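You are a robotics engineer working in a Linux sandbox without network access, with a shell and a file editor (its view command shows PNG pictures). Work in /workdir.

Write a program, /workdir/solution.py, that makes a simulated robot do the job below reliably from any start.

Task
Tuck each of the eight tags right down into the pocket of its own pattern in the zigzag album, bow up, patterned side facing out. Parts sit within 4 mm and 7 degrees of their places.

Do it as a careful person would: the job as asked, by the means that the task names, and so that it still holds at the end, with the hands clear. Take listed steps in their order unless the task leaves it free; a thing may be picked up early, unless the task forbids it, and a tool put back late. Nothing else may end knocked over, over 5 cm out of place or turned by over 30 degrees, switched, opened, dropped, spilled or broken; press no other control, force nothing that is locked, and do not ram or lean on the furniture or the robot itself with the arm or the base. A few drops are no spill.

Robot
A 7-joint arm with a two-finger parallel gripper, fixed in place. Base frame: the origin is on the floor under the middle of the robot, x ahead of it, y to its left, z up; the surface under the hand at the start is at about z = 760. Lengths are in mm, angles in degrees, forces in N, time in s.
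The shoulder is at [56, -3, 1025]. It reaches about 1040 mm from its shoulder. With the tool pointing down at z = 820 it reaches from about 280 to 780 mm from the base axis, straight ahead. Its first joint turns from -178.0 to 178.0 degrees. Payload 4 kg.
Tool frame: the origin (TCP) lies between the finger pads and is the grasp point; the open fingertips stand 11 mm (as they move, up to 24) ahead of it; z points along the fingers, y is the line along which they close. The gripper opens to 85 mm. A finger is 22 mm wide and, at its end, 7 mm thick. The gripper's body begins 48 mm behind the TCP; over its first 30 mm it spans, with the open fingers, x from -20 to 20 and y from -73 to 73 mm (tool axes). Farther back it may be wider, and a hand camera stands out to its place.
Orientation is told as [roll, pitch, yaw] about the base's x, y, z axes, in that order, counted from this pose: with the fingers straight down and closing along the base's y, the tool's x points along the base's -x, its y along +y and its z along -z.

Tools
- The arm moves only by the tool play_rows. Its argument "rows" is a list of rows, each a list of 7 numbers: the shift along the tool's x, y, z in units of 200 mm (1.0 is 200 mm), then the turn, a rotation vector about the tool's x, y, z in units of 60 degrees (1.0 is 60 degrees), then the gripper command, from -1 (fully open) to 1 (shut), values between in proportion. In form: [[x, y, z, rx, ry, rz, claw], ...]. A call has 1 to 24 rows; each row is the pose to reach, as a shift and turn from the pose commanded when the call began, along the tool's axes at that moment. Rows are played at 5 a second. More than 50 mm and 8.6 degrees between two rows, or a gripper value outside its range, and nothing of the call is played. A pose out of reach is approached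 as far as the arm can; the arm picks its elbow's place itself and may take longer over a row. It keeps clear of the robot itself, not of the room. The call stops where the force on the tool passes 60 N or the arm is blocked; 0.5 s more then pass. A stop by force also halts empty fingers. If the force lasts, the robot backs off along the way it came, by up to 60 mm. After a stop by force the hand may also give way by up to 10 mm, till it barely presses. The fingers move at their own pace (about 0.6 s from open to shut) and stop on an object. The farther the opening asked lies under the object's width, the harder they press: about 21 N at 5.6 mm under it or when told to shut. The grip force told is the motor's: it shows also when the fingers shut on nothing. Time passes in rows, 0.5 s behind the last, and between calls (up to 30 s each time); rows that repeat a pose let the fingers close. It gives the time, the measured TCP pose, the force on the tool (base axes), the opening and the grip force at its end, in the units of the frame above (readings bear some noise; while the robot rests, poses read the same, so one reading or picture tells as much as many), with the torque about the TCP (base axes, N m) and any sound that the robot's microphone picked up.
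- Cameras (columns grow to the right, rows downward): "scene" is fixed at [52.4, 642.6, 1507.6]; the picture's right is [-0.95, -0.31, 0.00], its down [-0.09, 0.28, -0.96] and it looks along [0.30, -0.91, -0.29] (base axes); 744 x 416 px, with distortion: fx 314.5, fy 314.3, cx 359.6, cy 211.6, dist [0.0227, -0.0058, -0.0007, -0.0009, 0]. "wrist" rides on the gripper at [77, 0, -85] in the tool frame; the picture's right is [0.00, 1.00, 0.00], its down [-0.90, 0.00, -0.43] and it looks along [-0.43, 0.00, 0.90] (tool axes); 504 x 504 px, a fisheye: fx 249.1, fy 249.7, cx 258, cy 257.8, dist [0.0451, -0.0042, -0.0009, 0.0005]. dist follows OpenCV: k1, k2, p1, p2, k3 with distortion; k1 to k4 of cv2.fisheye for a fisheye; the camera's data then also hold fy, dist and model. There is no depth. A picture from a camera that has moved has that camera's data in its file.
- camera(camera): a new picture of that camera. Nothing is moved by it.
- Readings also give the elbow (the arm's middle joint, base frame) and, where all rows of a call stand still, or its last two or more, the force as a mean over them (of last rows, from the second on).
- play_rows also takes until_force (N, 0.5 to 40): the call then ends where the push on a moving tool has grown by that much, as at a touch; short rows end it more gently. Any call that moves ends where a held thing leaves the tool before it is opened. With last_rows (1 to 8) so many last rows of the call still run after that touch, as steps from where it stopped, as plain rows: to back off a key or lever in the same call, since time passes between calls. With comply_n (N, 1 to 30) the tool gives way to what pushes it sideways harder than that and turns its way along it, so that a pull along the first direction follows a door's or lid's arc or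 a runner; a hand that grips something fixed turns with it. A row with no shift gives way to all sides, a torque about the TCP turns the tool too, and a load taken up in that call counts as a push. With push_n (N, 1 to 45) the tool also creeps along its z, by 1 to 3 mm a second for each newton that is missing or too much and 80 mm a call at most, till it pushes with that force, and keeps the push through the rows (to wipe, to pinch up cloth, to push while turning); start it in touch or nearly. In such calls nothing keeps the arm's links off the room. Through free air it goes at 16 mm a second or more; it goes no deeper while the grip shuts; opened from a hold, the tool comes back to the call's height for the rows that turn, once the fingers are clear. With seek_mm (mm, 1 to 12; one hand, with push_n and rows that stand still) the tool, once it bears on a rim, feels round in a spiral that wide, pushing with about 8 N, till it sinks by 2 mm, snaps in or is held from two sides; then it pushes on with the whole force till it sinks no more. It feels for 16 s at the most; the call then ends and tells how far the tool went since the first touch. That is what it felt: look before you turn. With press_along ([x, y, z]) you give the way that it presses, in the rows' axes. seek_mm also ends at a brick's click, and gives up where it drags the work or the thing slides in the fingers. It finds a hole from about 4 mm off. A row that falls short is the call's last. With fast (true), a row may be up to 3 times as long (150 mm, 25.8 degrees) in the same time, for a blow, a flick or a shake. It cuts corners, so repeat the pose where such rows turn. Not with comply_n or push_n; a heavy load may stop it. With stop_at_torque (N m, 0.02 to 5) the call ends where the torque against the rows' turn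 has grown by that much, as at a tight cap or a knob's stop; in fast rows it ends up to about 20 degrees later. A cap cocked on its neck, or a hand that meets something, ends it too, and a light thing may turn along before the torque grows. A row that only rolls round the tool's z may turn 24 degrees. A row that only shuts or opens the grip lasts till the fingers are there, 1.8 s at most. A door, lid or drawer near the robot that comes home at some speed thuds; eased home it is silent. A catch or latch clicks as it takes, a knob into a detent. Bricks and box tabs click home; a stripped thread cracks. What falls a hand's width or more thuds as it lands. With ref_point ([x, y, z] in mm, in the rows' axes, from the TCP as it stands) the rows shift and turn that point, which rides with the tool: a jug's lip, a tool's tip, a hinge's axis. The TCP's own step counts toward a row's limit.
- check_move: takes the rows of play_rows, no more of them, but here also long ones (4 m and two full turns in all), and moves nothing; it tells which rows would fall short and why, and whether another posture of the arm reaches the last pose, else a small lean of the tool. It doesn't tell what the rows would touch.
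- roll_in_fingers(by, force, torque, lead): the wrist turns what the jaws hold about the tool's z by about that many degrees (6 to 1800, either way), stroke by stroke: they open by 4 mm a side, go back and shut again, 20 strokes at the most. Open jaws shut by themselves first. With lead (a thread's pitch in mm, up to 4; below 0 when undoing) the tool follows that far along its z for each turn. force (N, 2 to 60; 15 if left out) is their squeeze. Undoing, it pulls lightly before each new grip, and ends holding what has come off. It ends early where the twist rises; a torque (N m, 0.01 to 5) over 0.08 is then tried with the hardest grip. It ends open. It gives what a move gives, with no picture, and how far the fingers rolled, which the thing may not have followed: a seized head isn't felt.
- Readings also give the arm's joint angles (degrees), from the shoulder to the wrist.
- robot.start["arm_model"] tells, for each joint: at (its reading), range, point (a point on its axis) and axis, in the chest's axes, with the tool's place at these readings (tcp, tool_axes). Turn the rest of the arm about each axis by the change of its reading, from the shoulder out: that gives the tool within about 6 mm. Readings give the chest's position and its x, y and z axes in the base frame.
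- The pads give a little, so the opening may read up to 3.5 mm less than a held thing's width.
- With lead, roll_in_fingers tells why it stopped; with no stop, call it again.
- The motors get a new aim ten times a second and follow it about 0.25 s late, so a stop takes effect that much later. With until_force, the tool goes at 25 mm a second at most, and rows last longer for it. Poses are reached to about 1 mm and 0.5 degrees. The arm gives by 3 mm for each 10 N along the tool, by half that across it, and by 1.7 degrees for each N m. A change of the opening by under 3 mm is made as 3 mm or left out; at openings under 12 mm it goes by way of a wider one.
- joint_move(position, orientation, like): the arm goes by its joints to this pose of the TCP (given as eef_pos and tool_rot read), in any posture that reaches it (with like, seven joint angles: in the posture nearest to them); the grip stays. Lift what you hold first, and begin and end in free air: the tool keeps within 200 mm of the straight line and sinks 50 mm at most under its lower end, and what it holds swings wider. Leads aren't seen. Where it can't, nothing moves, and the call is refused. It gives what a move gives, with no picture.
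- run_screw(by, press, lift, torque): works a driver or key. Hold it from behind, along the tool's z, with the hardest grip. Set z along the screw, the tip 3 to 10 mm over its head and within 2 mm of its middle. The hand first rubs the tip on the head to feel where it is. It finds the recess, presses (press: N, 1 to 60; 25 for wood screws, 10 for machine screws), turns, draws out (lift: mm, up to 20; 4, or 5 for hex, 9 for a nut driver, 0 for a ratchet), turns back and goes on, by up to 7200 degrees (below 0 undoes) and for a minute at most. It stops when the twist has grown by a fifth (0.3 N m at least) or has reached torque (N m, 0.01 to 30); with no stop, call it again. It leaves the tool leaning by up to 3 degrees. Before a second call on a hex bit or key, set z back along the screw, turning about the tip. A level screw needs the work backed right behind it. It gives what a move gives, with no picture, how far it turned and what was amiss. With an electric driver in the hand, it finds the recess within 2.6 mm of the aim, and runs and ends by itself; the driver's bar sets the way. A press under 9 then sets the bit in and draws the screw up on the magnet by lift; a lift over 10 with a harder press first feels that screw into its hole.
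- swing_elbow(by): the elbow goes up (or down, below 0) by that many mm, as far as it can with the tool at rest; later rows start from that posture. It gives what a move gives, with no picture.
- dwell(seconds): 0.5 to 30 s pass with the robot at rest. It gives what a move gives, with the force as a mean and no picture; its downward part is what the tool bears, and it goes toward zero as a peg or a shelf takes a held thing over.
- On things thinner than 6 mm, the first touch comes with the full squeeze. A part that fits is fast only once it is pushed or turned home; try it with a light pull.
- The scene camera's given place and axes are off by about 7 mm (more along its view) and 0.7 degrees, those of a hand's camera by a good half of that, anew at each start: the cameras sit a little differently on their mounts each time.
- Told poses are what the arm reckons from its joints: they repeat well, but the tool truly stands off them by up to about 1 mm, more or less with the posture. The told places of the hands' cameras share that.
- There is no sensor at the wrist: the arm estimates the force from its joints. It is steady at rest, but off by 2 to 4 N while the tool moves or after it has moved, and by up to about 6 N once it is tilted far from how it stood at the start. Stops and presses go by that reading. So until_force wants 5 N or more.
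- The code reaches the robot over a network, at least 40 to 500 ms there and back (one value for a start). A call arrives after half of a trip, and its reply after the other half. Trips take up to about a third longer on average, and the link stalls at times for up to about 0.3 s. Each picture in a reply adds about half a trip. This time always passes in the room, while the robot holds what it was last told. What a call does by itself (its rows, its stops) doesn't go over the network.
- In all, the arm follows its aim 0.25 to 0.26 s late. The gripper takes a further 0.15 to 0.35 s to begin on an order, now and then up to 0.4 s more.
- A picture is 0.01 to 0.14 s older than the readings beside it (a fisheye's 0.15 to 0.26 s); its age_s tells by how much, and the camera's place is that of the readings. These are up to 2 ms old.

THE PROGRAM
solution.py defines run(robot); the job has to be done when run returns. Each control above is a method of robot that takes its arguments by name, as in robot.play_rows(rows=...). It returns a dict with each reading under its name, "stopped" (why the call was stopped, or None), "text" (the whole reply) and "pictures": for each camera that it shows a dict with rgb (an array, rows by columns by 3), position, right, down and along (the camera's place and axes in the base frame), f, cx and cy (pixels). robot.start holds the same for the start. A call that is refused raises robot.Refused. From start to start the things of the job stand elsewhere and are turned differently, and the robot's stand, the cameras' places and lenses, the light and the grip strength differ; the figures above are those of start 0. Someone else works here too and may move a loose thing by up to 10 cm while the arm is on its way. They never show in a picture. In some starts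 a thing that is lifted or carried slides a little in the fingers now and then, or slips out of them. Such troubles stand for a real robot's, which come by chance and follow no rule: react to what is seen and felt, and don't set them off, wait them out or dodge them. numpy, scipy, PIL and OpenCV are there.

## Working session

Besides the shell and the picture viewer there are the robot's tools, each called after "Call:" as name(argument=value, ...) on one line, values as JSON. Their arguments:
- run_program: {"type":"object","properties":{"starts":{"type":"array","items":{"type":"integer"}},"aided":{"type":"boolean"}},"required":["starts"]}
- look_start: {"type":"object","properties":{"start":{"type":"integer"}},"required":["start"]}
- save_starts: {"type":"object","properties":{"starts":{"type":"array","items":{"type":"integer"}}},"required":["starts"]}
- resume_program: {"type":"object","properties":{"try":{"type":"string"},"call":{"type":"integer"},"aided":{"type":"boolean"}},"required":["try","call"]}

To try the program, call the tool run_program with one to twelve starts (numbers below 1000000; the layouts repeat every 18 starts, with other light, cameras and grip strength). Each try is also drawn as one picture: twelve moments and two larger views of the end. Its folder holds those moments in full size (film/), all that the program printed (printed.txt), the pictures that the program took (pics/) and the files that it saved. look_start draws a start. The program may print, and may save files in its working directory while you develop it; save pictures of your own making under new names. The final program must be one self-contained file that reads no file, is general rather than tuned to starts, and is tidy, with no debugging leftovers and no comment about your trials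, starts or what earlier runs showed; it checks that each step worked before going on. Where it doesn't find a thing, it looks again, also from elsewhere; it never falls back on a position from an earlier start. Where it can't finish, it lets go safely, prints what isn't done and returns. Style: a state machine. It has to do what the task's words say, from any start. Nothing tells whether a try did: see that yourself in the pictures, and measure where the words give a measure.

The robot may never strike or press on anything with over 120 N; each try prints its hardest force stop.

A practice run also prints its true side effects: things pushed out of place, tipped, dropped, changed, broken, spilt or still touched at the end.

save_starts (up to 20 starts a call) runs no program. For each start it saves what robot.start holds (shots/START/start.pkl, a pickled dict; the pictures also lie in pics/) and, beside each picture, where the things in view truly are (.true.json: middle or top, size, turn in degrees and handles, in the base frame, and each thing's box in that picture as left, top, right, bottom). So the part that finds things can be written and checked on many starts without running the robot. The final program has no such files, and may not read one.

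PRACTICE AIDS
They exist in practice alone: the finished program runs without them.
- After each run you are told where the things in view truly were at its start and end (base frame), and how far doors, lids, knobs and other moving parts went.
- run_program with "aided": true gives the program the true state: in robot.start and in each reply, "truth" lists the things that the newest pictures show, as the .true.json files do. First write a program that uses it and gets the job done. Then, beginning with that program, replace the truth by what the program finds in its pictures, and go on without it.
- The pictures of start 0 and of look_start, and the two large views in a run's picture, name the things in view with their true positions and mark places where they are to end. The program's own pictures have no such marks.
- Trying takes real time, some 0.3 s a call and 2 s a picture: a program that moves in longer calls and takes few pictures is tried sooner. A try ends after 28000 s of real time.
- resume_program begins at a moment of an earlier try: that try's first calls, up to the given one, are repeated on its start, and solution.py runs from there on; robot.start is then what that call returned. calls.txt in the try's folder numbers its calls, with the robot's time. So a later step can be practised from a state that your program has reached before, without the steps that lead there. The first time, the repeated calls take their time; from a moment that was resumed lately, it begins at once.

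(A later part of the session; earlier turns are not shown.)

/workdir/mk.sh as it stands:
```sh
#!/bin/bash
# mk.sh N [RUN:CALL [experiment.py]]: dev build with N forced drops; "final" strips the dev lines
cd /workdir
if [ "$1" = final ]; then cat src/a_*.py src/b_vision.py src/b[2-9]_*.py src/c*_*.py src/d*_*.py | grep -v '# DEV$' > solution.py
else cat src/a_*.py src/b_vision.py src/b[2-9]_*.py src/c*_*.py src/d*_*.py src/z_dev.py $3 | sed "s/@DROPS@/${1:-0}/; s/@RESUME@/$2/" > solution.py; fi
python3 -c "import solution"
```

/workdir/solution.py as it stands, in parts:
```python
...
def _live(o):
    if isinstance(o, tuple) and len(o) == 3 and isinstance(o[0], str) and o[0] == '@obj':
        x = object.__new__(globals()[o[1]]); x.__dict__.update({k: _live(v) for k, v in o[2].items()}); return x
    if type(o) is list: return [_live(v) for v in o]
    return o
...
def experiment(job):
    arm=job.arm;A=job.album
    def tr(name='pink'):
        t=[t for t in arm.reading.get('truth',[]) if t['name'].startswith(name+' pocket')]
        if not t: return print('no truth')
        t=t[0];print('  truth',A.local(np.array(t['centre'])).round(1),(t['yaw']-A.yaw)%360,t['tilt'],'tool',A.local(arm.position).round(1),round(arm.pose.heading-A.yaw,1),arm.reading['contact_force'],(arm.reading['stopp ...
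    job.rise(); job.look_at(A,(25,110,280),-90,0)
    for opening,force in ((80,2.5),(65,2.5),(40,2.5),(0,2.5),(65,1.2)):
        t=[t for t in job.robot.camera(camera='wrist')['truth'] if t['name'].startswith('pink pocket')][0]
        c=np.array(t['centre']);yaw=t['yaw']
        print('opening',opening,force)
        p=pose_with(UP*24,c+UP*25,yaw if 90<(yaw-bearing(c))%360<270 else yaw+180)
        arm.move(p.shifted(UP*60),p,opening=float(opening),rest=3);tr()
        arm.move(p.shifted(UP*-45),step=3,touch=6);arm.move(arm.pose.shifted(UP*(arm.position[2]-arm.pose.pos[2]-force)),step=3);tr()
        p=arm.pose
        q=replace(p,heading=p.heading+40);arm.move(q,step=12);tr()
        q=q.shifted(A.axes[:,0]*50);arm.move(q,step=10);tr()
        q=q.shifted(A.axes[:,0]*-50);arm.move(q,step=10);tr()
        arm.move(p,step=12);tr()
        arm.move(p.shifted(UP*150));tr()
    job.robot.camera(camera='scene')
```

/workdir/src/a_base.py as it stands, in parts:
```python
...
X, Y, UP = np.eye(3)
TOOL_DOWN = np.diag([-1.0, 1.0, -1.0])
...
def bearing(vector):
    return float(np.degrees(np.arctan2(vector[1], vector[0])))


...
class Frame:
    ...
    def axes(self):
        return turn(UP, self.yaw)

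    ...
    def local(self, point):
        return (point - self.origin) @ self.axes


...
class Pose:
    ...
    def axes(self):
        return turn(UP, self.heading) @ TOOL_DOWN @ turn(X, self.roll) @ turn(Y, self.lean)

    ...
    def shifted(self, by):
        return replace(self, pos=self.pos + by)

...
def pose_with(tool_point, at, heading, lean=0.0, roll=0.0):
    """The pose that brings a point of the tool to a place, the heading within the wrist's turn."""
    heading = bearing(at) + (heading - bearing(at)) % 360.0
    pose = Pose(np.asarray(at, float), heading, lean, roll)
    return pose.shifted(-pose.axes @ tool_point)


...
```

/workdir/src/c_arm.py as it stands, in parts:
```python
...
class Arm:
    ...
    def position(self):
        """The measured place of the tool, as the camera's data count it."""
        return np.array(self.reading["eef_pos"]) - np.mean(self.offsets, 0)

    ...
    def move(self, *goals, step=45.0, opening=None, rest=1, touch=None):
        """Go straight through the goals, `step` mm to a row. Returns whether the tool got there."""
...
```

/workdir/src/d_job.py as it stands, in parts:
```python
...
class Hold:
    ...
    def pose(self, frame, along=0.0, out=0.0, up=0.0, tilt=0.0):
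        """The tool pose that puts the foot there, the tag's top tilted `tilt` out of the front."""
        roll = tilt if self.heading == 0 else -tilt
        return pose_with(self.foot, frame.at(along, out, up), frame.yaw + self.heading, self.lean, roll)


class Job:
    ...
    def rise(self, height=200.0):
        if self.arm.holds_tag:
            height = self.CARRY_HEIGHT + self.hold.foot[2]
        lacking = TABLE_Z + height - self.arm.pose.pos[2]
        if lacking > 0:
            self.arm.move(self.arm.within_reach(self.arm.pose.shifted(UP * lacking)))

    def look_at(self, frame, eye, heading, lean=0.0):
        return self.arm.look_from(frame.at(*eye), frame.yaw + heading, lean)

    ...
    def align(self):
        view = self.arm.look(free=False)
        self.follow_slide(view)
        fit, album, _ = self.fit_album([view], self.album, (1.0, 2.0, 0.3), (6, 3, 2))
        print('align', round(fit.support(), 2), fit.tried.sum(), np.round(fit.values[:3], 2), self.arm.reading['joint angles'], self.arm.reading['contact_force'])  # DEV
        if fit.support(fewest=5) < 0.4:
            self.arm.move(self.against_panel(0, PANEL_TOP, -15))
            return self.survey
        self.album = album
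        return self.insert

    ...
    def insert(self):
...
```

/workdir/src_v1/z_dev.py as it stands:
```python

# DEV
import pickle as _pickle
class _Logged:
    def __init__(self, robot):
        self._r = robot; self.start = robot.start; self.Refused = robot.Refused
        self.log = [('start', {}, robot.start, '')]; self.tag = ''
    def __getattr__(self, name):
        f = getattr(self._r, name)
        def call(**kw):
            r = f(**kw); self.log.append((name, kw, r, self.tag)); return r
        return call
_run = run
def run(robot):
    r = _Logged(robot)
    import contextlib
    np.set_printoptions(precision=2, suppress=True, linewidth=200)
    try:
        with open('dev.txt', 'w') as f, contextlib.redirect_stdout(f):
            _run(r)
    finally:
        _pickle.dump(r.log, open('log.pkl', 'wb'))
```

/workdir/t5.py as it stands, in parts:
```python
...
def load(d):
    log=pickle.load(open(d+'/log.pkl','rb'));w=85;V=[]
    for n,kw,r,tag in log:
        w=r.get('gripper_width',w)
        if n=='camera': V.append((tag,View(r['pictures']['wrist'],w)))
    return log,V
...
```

```bash
cd /workdir && cat runs/014_start13/dev.txt | sed 's/\.55321015978816//'; ls runs/014_start13/pics | tail -3
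```

```text
opening 80 2.5
  truth [ 23.6 111.2   0.8] 177 90 tool [ 24.  111.   49.6] 177.6 [0.5, 0.8, -1.0] 
  truth [ 24.4 110.5   0.8] 177 90 tool [ 24.1 110.2  14. ] 177.6 [1.2, 0.5, 3.3] 
  truth [ 18.  106.9   0.8] 197 90 tool [ 25.1 111.1  13.7] 217.6 [1.5, 1.8, 3.9] 
  truth [ 53.4 110.1   0.8] 197 90 tool [ 73.  110.4  13.1] 217.6 [-1.3, -0.7, 4.3] 
  truth [ 20.2 106.2   0.8] 196 90 tool [ 26.2 110.7  13.6] 217.6 [1.9, 3.1, 4.0] 
  truth [ 18.7 109.1   0.8] 171 90 tool [ 23.8 110.4  13.6] 177.6 [1.3, 0.4, 4.9] 
  truth [ 18.7 109.1   0.8] 170 90 tool [ 24.5 111.  161.2] 177.6 [1.1, 0.5, -1.7] 
opening 65 2.5
  truth [ 18.7 109.1   0.8] 170 90 tool [ 18.6 108.3  49.2] 170.6 [1.3, 0.6, -1.1] 
  truth [ 18.7 109.1   0.8] 170 90 tool [ 19.1 108.3  18.6] 170.6 [-0.3, 0.4, 4.5] 
  truth [ 11.  105.4   0.8] 180 90 tool [ 19.8 108.7  18.6] 210.6 [-0.1, 2.7, 3.9] 
  truth [ 48.4 107.9   0.8] 179 90 tool [ 68.3 108.9  18.3] 210.6 [-0.7, -1.0, 3.5] 
  truth [ 10.3 103.3   0.8] 175 90 tool [ 20.3 108.6  18.6] 210.6 [2.9, 3.0, 4.6] 
  truth [ 12.4 105.5   0.8] 161 90 tool [ 18.  107.3  18.6] 170.6 [0.0, 0.0, 5.1] 
  truth [ 11.7 106.2   0.8] 161 90 tool [ 18.6 108.5 166.6] 170.6 [1.2, -0.3, -1.8] 
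opening 40 2.5
  truth [ 11.7 106.2   0.8] 161 90 tool [ 11.9 105.9  49.2] 161.6 [2.3, 0.4, -2.1] 
  truth [ 12.4 105.5   0.8] 161 90 tool [ 12.2 105.8  23.6] 161.6 [-0.8, 0.9, 2.4] 
  truth [  9.6 105.4   0.8] 163 90 tool [ 12.8 105.7  23.6] 201.6 [1.6, 1.5, 3.6] 
  truth [ 44.2 106.5   0.8] 163 90 tool [ 61.2 105.6  23.2] 201.6 [-0.5, -0.5, 4.3] 
  truth [  8.2 104.    0.8] 162 90 tool [ 14.4 105.4  23.4] 201.6 [2.2, 3.6, 4.3] 
  truth [  8.2 104.    0.8] 159 90 tool [ 11.4 104.9  23.5] 161.6 [0.9, -0.4, 3.6] 
  truth [  8.2 104.    0.8] 159 90 tool [ 12.4 106.6 170.1] 161.6 [0.5, -0.1, -1.0] 
opening 0 2.5
  truth [  8.2 104.    0.8] 159 90 tool [  8.5 104.1  49.2] 159.6 [0.4, 1.1, -1.7] 
  truth [  8.2 104.    0.8] 159 90 tool [  8.7 103.8  25. ] 159.6 [-0.2, 0.4, 4.1] 
  truth [  8.2 104.    0.8] 159 90 tool [  9.2 102.8  25. ] 199.6 [1.7, 1.3, 2.5] 
  truth [ 43.5 104.3   0.8] 158 90 tool [ 57.8 103.8  25.1] 199.6 [-2.2, -1.5, 4.7] 
  truth [  6.7 104.    0.8] 159 90 tool [ 11.2 103.5  24.9] 199.6 [3.0, 3.2, 3.2] 
  truth [  6.  104.7   0.8] 159 90 tool [  8.9 102.5  24.9] 159.6 [1.6, -0.8, 5.3] 
  truth [  6.  104.7   0.8] 159 90 tool [  8.6 104.6 172.9] 159.6 [1.5, 0.4, -1.3] 
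opening 65 1.2
  truth [  6.  104.7   0.8] 159 90 tool [  6.2 104.6  49.2] 159.6 [0.4, 0.2, -2.0] 
  truth [  6.  104.7   0.8] 159 90 tool [  6.4 104.1  18.6] 159.6 [1.6, 1.7, 1.7] 
  truth [  1.8 104.7   0.8] 167 90 tool [  6.8 104.5  18.5] 199.6 [1.1, 1.0, 1.2] 
  truth [ 31.5 106.4   0.8] 167 90 tool [ 56.8 105.   18.5] 199.6 [1.4, -0.6, 1.7] 
  truth [ -1.1 106.    0.8] 166 90 tool [  6.9 104.3  18.9] 199.6 [1.2, 1.2, 1.0] 
  truth [ -1.8 108.2   0.8] 153 90 tool [  6.2 104.5  18.7] 159.6 [1.2, 0.0, 1.0] 
  truth [ -1.8 108.2   0.8] 153 90 tool [  6.5 105.2 168.3] 159.6 [0.7, 1.4, -2.3] 
267_wrist.png
276_scene.json
276_scene.png
```

```bash
cd /workdir && cat > ex/e1.py <<'E'

def experiment(job):
    arm=job.arm;A=job.album
    def tr(name='pink'):
        t=[t for t in arm.reading.get('truth',[]) if t['name'].startswith(name+' pocket')]
        if not t: return print('no truth')
        t=t[0];print('  truth',A.local(np.array(t['centre'])).round(1),round((t['yaw']-A.yaw)%360),t['tilt'],'tool',A.local(arm.position).round(1),round(arm.pose.heading-A.yaw),arm.reading['contact_force'],arm.width,(arm.reading['stopped'] or '')[:30])
    job.rise(); job.look_at(A,(25,110,280),-90,0)
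    for cage,opening,force,pace in ((1,48,1.2,10),(1,46,0.6,20),(0,80,5,10),(0,80,2.5,3)):
        t=[t for t in job.robot.camera(camera='wrist')['truth'] if t['name'].startswith('pink pocket')][0]
        c=np.array(t['centre']);yaw=t['yaw']+90*cage
        print('cage',cage,'opening',opening,force,pace)
        p=pose_with(UP*24,c+UP*25,yaw if 110<(yaw-bearing(c))%360<290 else yaw+180)
        arm.move(p.shifted(UP*60),p,opening=float(opening),rest=3)
        arm.move(p.shifted(UP*-45),step=3,touch=6);arm.move(arm.pose.shifted(UP*(arm.position[2]-arm.pose.pos[2]-force)),step=3);tr()
        p=arm.pose
        q=replace(p,heading=p.heading+40);arm.move(q,step=pace);tr()
        arm.move(p,step=pace);tr()
        q=p.shifted(A.axes[:,0]*50);arm.move(q,step=pace);tr()
        arm.move(p,step=pace);tr()
        arm.move(p.shifted(UP*150));tr()
    job.robot.camera(camera='scene')
E
./mk.sh 0 012_start13:188 ex/e1.py
```

```text
(no output)
```

Call:
resume_program(try="012_start13", call=188, aided=true)

```text
start 13: the program ran to its end; ended at 383 s after 40 calls; force stops 0; side effects: none; picture: runs/015_start13/film.png
truly, at the start (base frame, mm): teal pocket tag middle [547.0, -4.0, 822.0], turned -133.0 degrees; pink pocket tag middle [472.0, -77.0, 822.0], turned -133.0 degrees; yellow pocket tag middle [614.0, 75.0, 822.0], turned -133.0 degrees; black pocket tag middle [401.0, -153.0, 822.0], turned 47.0 degrees; purple pocket tag middle [582.0, 34.0, 822.0], turned -133.0 degrees; green pocket tag middle [365.0, -191.0, 822.0], turned -133.0 degrees; red pocket tag middle [440.0, -118.0, 822.0], turned -133.0 degrees; blue pocket tag middle [511.0, -42.0, 822.0], turned 47.0 degrees; pocket album middle [633.0, -208.0, 812.0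], turned -135.0 degrees; metal table lamp middle [732.0, -470.0, 1081.0], turned -135.0 degrees; slotted batten middle [491.0, -60.0, 773.0], turned -133.0 degrees; album cover middle [496.0, -568.0, 822.0], turned to 139.3 degrees (shut 0.0, open 194.0); lamp shade middle [732.0, -470.0, 1289.0], turned to 0.0 degrees (shut 0.0, open 360.0)
truly, at the end (base frame, mm): teal pocket tag middle [775.0, -86.0, 844.0], turned -153.0 degrees; pink pocket tag middle [585.0, -85.0, 761.0], turned -147.0 degrees; yellow pocket tag middle [686.0, -150.0, 844.0], turned -117.0 degrees; black pocket tag middle [661.0, -198.0, 844.0], turned -117.0 degrees; purple pocket tag middle [621.0, -229.0, 835.0], turned -153.0 degrees; green pocket tag middle [500.0, -259.0, 776.0], turned -166.0 degrees; red pocket tag middle [499.0, -207.0, 771.0], turned -130.0 degrees; blue pocket tag middle [510.0, -348.0, 844.0], turned -117.0 degrees; slotted batten middle [490.0, -59.0, 773.0], turned -133.0 degrees; pocket album middle [635.0, -210.0, 812.0], turned -135.0 degrees; metal table lamp cord middle [950.0, -109.0, 769.0]; metal table lamp middle [732.0, -470.0, 1081.0], turned -135.0 degrees; lamp button middle [686.0, -482.0, 789.0], slid to -0.0 (shut 0.0, open 4.0)
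truly, parts that move: album cover turns from 0 (shut) to 194 (open) degrees: 139.3 at the start, 139.3 to 139.3 on the way, 139.3 at the end; lamp shade turns from 0 (shut) to 360 (open) degrees: 0 at the start, 0 to 0 on the way, 0 at the end; lamp button slides from 0 (shut) to 4 (open) mm: -0 at the start, -0 to -0 on the way, -0 at the end; pink page turns from 0 (shut) to 186 (open) degrees: 10.6 at the start, 10.6 to 10.6 on the way, 10.6 at the end; teal page turns from 0 (shut) to 182 (open) degrees: 6.8 at the start, 6.8 to 6.8 on the way, 6.8 at the end
```

```bash
cd /workdir && cat runs/015_start13/dev.txt
```

```text
cage 1 opening 48 1.2 10
  truth [ 23.6 111.2   0.8] 178 90 tool [ 23.5 111.3  21.2] 88 [0.4, 0.3, 1.9] 48.0 
  truth [ 22.9 111.9   0.8] 181 90 tool [ 24.1 110.4  22.4] 128 [0.8, 1.1, 4.1] 48.4 
  truth [ 19.3 121.1   0.8] 178 90 tool [ 23.2 109.6  22. ] 88 [3.1, -0.2, 4.0] 48.0 
  truth [ 61.  122.2   0.8] 177 90 tool [ 72.8 111.4  22. ] 88 [-1.4, -0.9, 3.7] 48.4 
  truth [ 34.9 121.2   0.8] 178 90 tool [ 25.1 111.3  22. ] 88 [2.4, 2.8, 3.5] 48.4 
  truth [ 34.1 121.9   0.8] 178 90 tool [ 23.3 111.2 169.7] 88 [0.9, 1.4, -1.3] 48.0 
cage 1 opening 46 0.6 20
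  truth [ 34.1 121.9   0.8] 178 90 tool [ 34.1 121.5  21.5] 88 [-0.1, -0.5, 0.1] 44.9 
  truth [ 30.6 124.    0.8] 181 90 tool [ 34.6 121.1  22.9] 128 [2.3, 1.5, 2.3] 45.2 
  truth [ 29.1 131.1   0.8] 179 90 tool [ 33.3 120.2  22.4] 88 [2.1, -1.1, 2.5] 45.2 
  truth [ 63.7 132.1   0.8] 180 90 tool [ 83.1 122.2  22.5] 88 [-0.4, -1.0, 3.9] 45.6 
  truth [ 39.7 131.9   0.8] 179 90 tool [ 34.7 122.2  22.4] 88 [1.9, 2.5, 2.6] 45.6 
  truth [ 38.3 131.9   0.8] 179 90 tool [ 33.7 122.2 170.6] 88 [1.1, 0.0, -1.3] 44.9 
cage 0 opening 80 5 10
  truth [ 38.3 131.9   0.8] 179 90 tool [ 37.9 130.8  13.5] 179 [-1.7, 1.4, 6.8] 81.2 
  truth [ 36.9 127.6   0.8] 202 90 tool [ 38.8 131.   15.2] 219 [0.0, 0.9, 8.5] 76.4 
  truth [ 36.2 129.7   0.8] 191 90 tool [ 38.9 130.3  15.4] 201 [0.6, 1.3, 5.7] 76.0 stopped in row 5: the held thi
  truth [ 75.1 130.8   0.8] 174 90 tool [ 88.4 129.4  14.1] 179 [-0.8, -1.2, 12.2] 78.8 
  truth [ 51.7 131.3   0.8] 174 90 tool [ 60.5 129.9  14.1] 179 [0.9, 1.3, 1.4] 77.2 stopped in row 4: the held thi
  truth [ 51.7 131.3   0.8] 174 90 tool [ 37.9 131.7 157.7] 179 [1.6, 1.9, -1.3] 80.3 
cage 0 opening 80 2.5 3
  truth [ 51.7 131.3   0.8] 174 90 tool [ 52.  130.4  13.7] 174 [0.3, 0.5, 3.0] 80.9 
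  truth [ 46.1 128.4   0.8] 197 90 tool [ 52.3 130.7  13.6] 214 [1.7, 2.0, 4.3] 81.2 
  truth [ 50.3 131.3   0.8] 169 90 tool [ 51.8 130.4  13.6] 174 [1.6, -0.2, 4.1] 81.2 
  truth [ 93.5 128.2   0.8] 169 90 tool [102.5 131.5  13.4] 174 [1.0, 0.3, 4.7] 81.6 
  truth [ 53.2 128.5   0.8] 169 90 tool [ 54.3 130.9  13.6] 174 [2.9, 2.3, 4.7] 80.9 
  truth [ 51.8 128.5   0.8] 169 90 tool [ 51.4 131.5 161.1] 174 [-0.2, 0.6, -1.7] 80.0 
```

```bash
cd /workdir && ./mk.sh 0 && cat > t21.py <<'E'
from t5 import *
import solution as S
from scipy.ndimage import grey_closing, median_filter, uniform_filter
def scene(d):
    log,V=load(d);job=S._live(pickle.load(open(d+'/states.pkl','rb'))[0][2])
    return job,[v for t,v in V if t=='find_dropped'],log
if __name__=='__main__':
  rows=[]
  for s,k in ((13,3),(14,2),(15,3),(17,2),(16,3)):
    job,W,log=scene(f'runs/012_start{s}');v=W[k]
    g=gaussian_filter(v.rgb,(.6,.6,0))
    blue=np.log(g[...,2]+4)
    cl=cv2.morphologyEx(blue,cv2.MORPH_CLOSE,np.ones((7,7),np.uint8))
    op=cv2.morphologyEx(blue,cv2.MORPH_OPEN,np.ones((7,7),np.uint8))
    ground=np.median(blue[60:280,80:420])
    a=np.clip((cl-ground)/0.8,0,1);b=np.clip((cl-op)/0.8,0,1)
    gr=np.log(g[...,1]+4);c=np.clip((cv2.morphologyEx(gr,cv2.MORPH_CLOSE,np.ones((7,7),np.uint8))-cv2.morphologyEx(gr,cv2.MORPH_OPEN,np.ones((7,7),np.uint8)))/.8,0,1)
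    rows.append(np.hstack([(np.clip(v.rgb/255*1.3,0,1)**.8*255).astype(np.uint8)]+[cv2.applyColorMap((x*255).astype(np.uint8),cv2.COLORMAP_JET)[...,::-1] for x in (a,b)])[30:270])
  Image.fromarray(np.vstack(rows)).save('v/a.png')
  print([ (t['name'],t['centre'],t['size']) for t in log[-2][2]['truth'] if 'lamp' in t['name']])
E
python3 t21.py
```

```text
[('metal table lamp', [696.0, -435.0, 1081.0], [140.0, 140.0, 643.0])]
```

View /workdir/v/a.png

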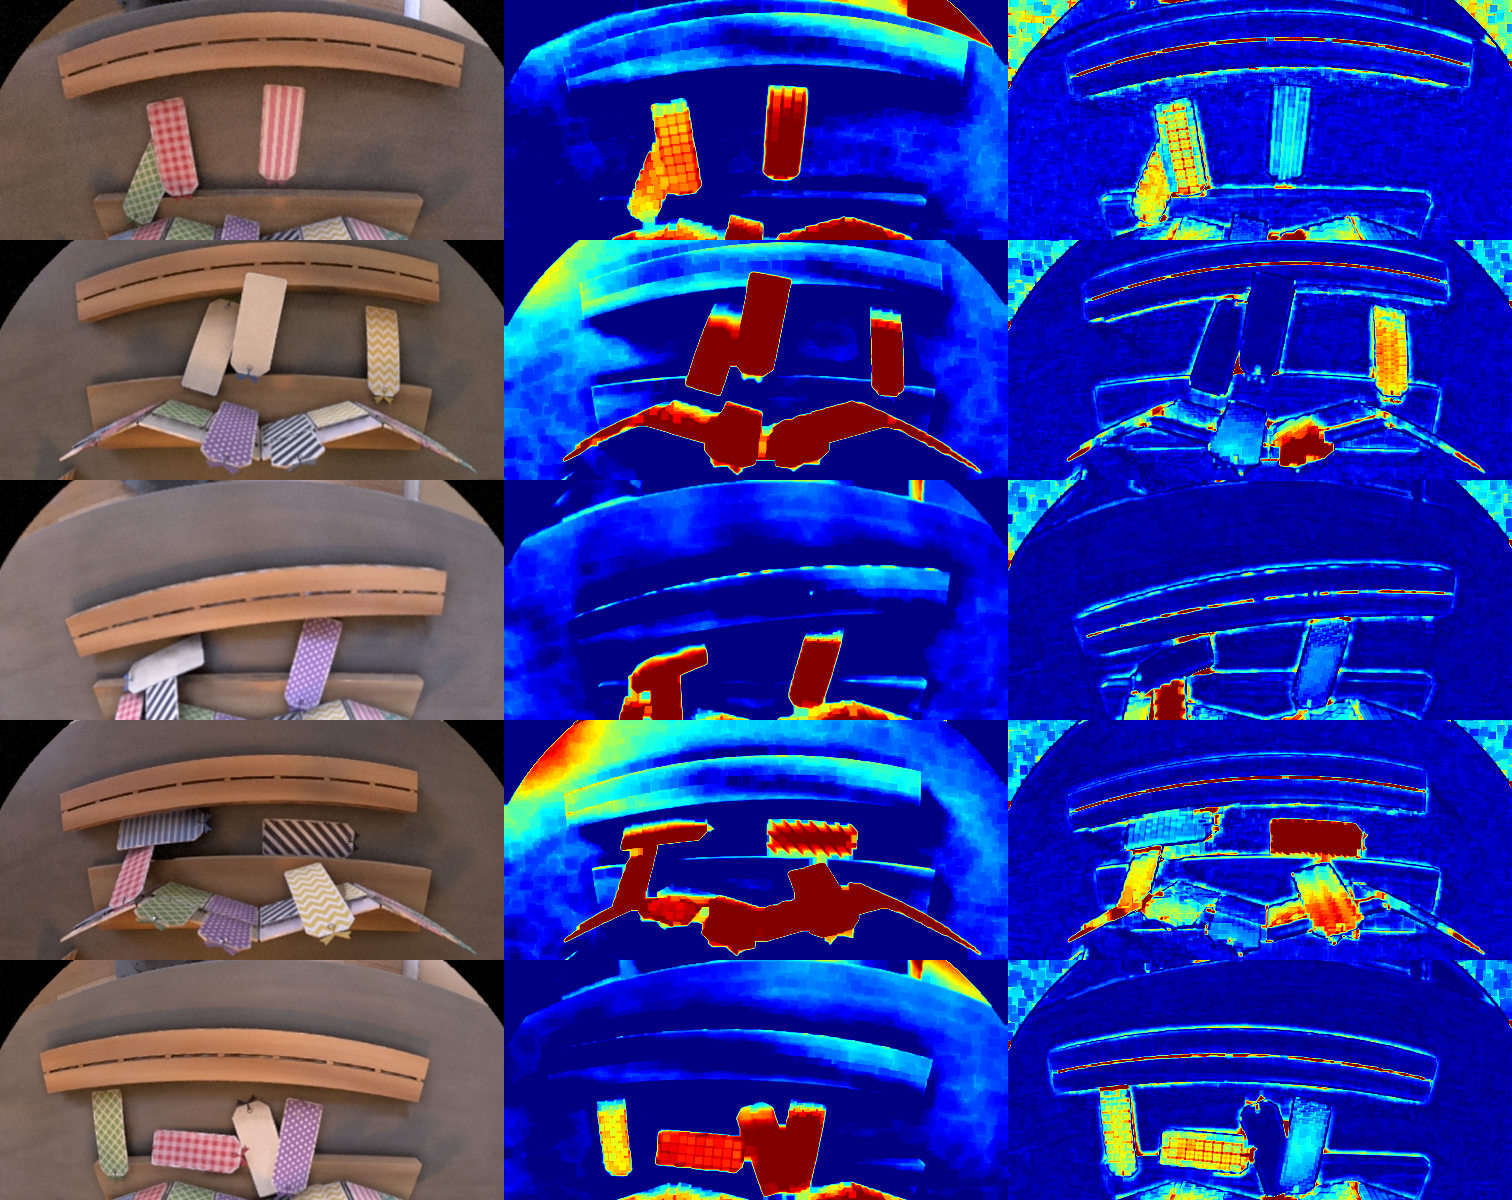

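```bash
cd /workdir && ls runs/015_start13/film | tr '\n' ' '; python3 - <<'E'
import sys; sys.path.insert(0,'/workdir')
from t5 import *
log=pickle.load(open('/workdir/runs/015_start13/log.pkl','rb'))
p=log[-1][2]['pictures']['scene'];r=log[-2][2]
R=np.array([p['right'],p['down'],p['along']]).T;T=Rotation.from_euler('xyz',r['tool_rot'],degrees=True).as_matrix()@TOOL_DOWN
def pr(P):
    q=(np.array(r['eef_pos'])+np.array(P,float)@T.T-p['position'])@R
    return cv2.projectPoints(q,np.zeros(3),np.zeros(3),np.array([[p['f'],0,p['cx']],[0,p['fy'],p['cy']],[0,0,1]]),np.array(p['dist']))[0][:,0]
c=pr([[0,0,-120]])[0].astype(int);s=7
im=cv2.resize((np.clip(np.asarray(p['rgb'])/255*1.4,0,1)**.7*255).astype(np.uint8)[c[1]-65:c[1]+55,c[0]-60:c[0]+60],None,fx=s,fy=s,interpolation=cv2.INTER_CUBIC)
for q in pr([[0,0,0],[0,73,-48],[0,-73,-48],[0,73,-78],[0,-73,-78],[77,0,-85],[0,0,-140],[0,0,-310],[102,0,-85],[77,25,-85]]): cv2.circle(im,tuple(((q-c+(60,65)+.5)*s).astype(int)),3,(255,0,0),-1)
Image.fromarray(im).save('/workdir/v/a.png');print(np.linalg.norm(np.array(r['eef_pos'])-p['position'])/p['f'],'mm/px',T[:,0]@R,T[:,1]@R)
E
```

```text
00_295s.png 01_311s.png 02_311s.png 03_328s.png 04_328s.png 05_346s.png 06_346s.png 07_366s.png 08_366s.png 09_382s.png 10_382s.png 11_383s.png 2.8343459185816386 mm/px [-0.8   0.41 -0.44] [-0.6  -0.55  0.58]
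```

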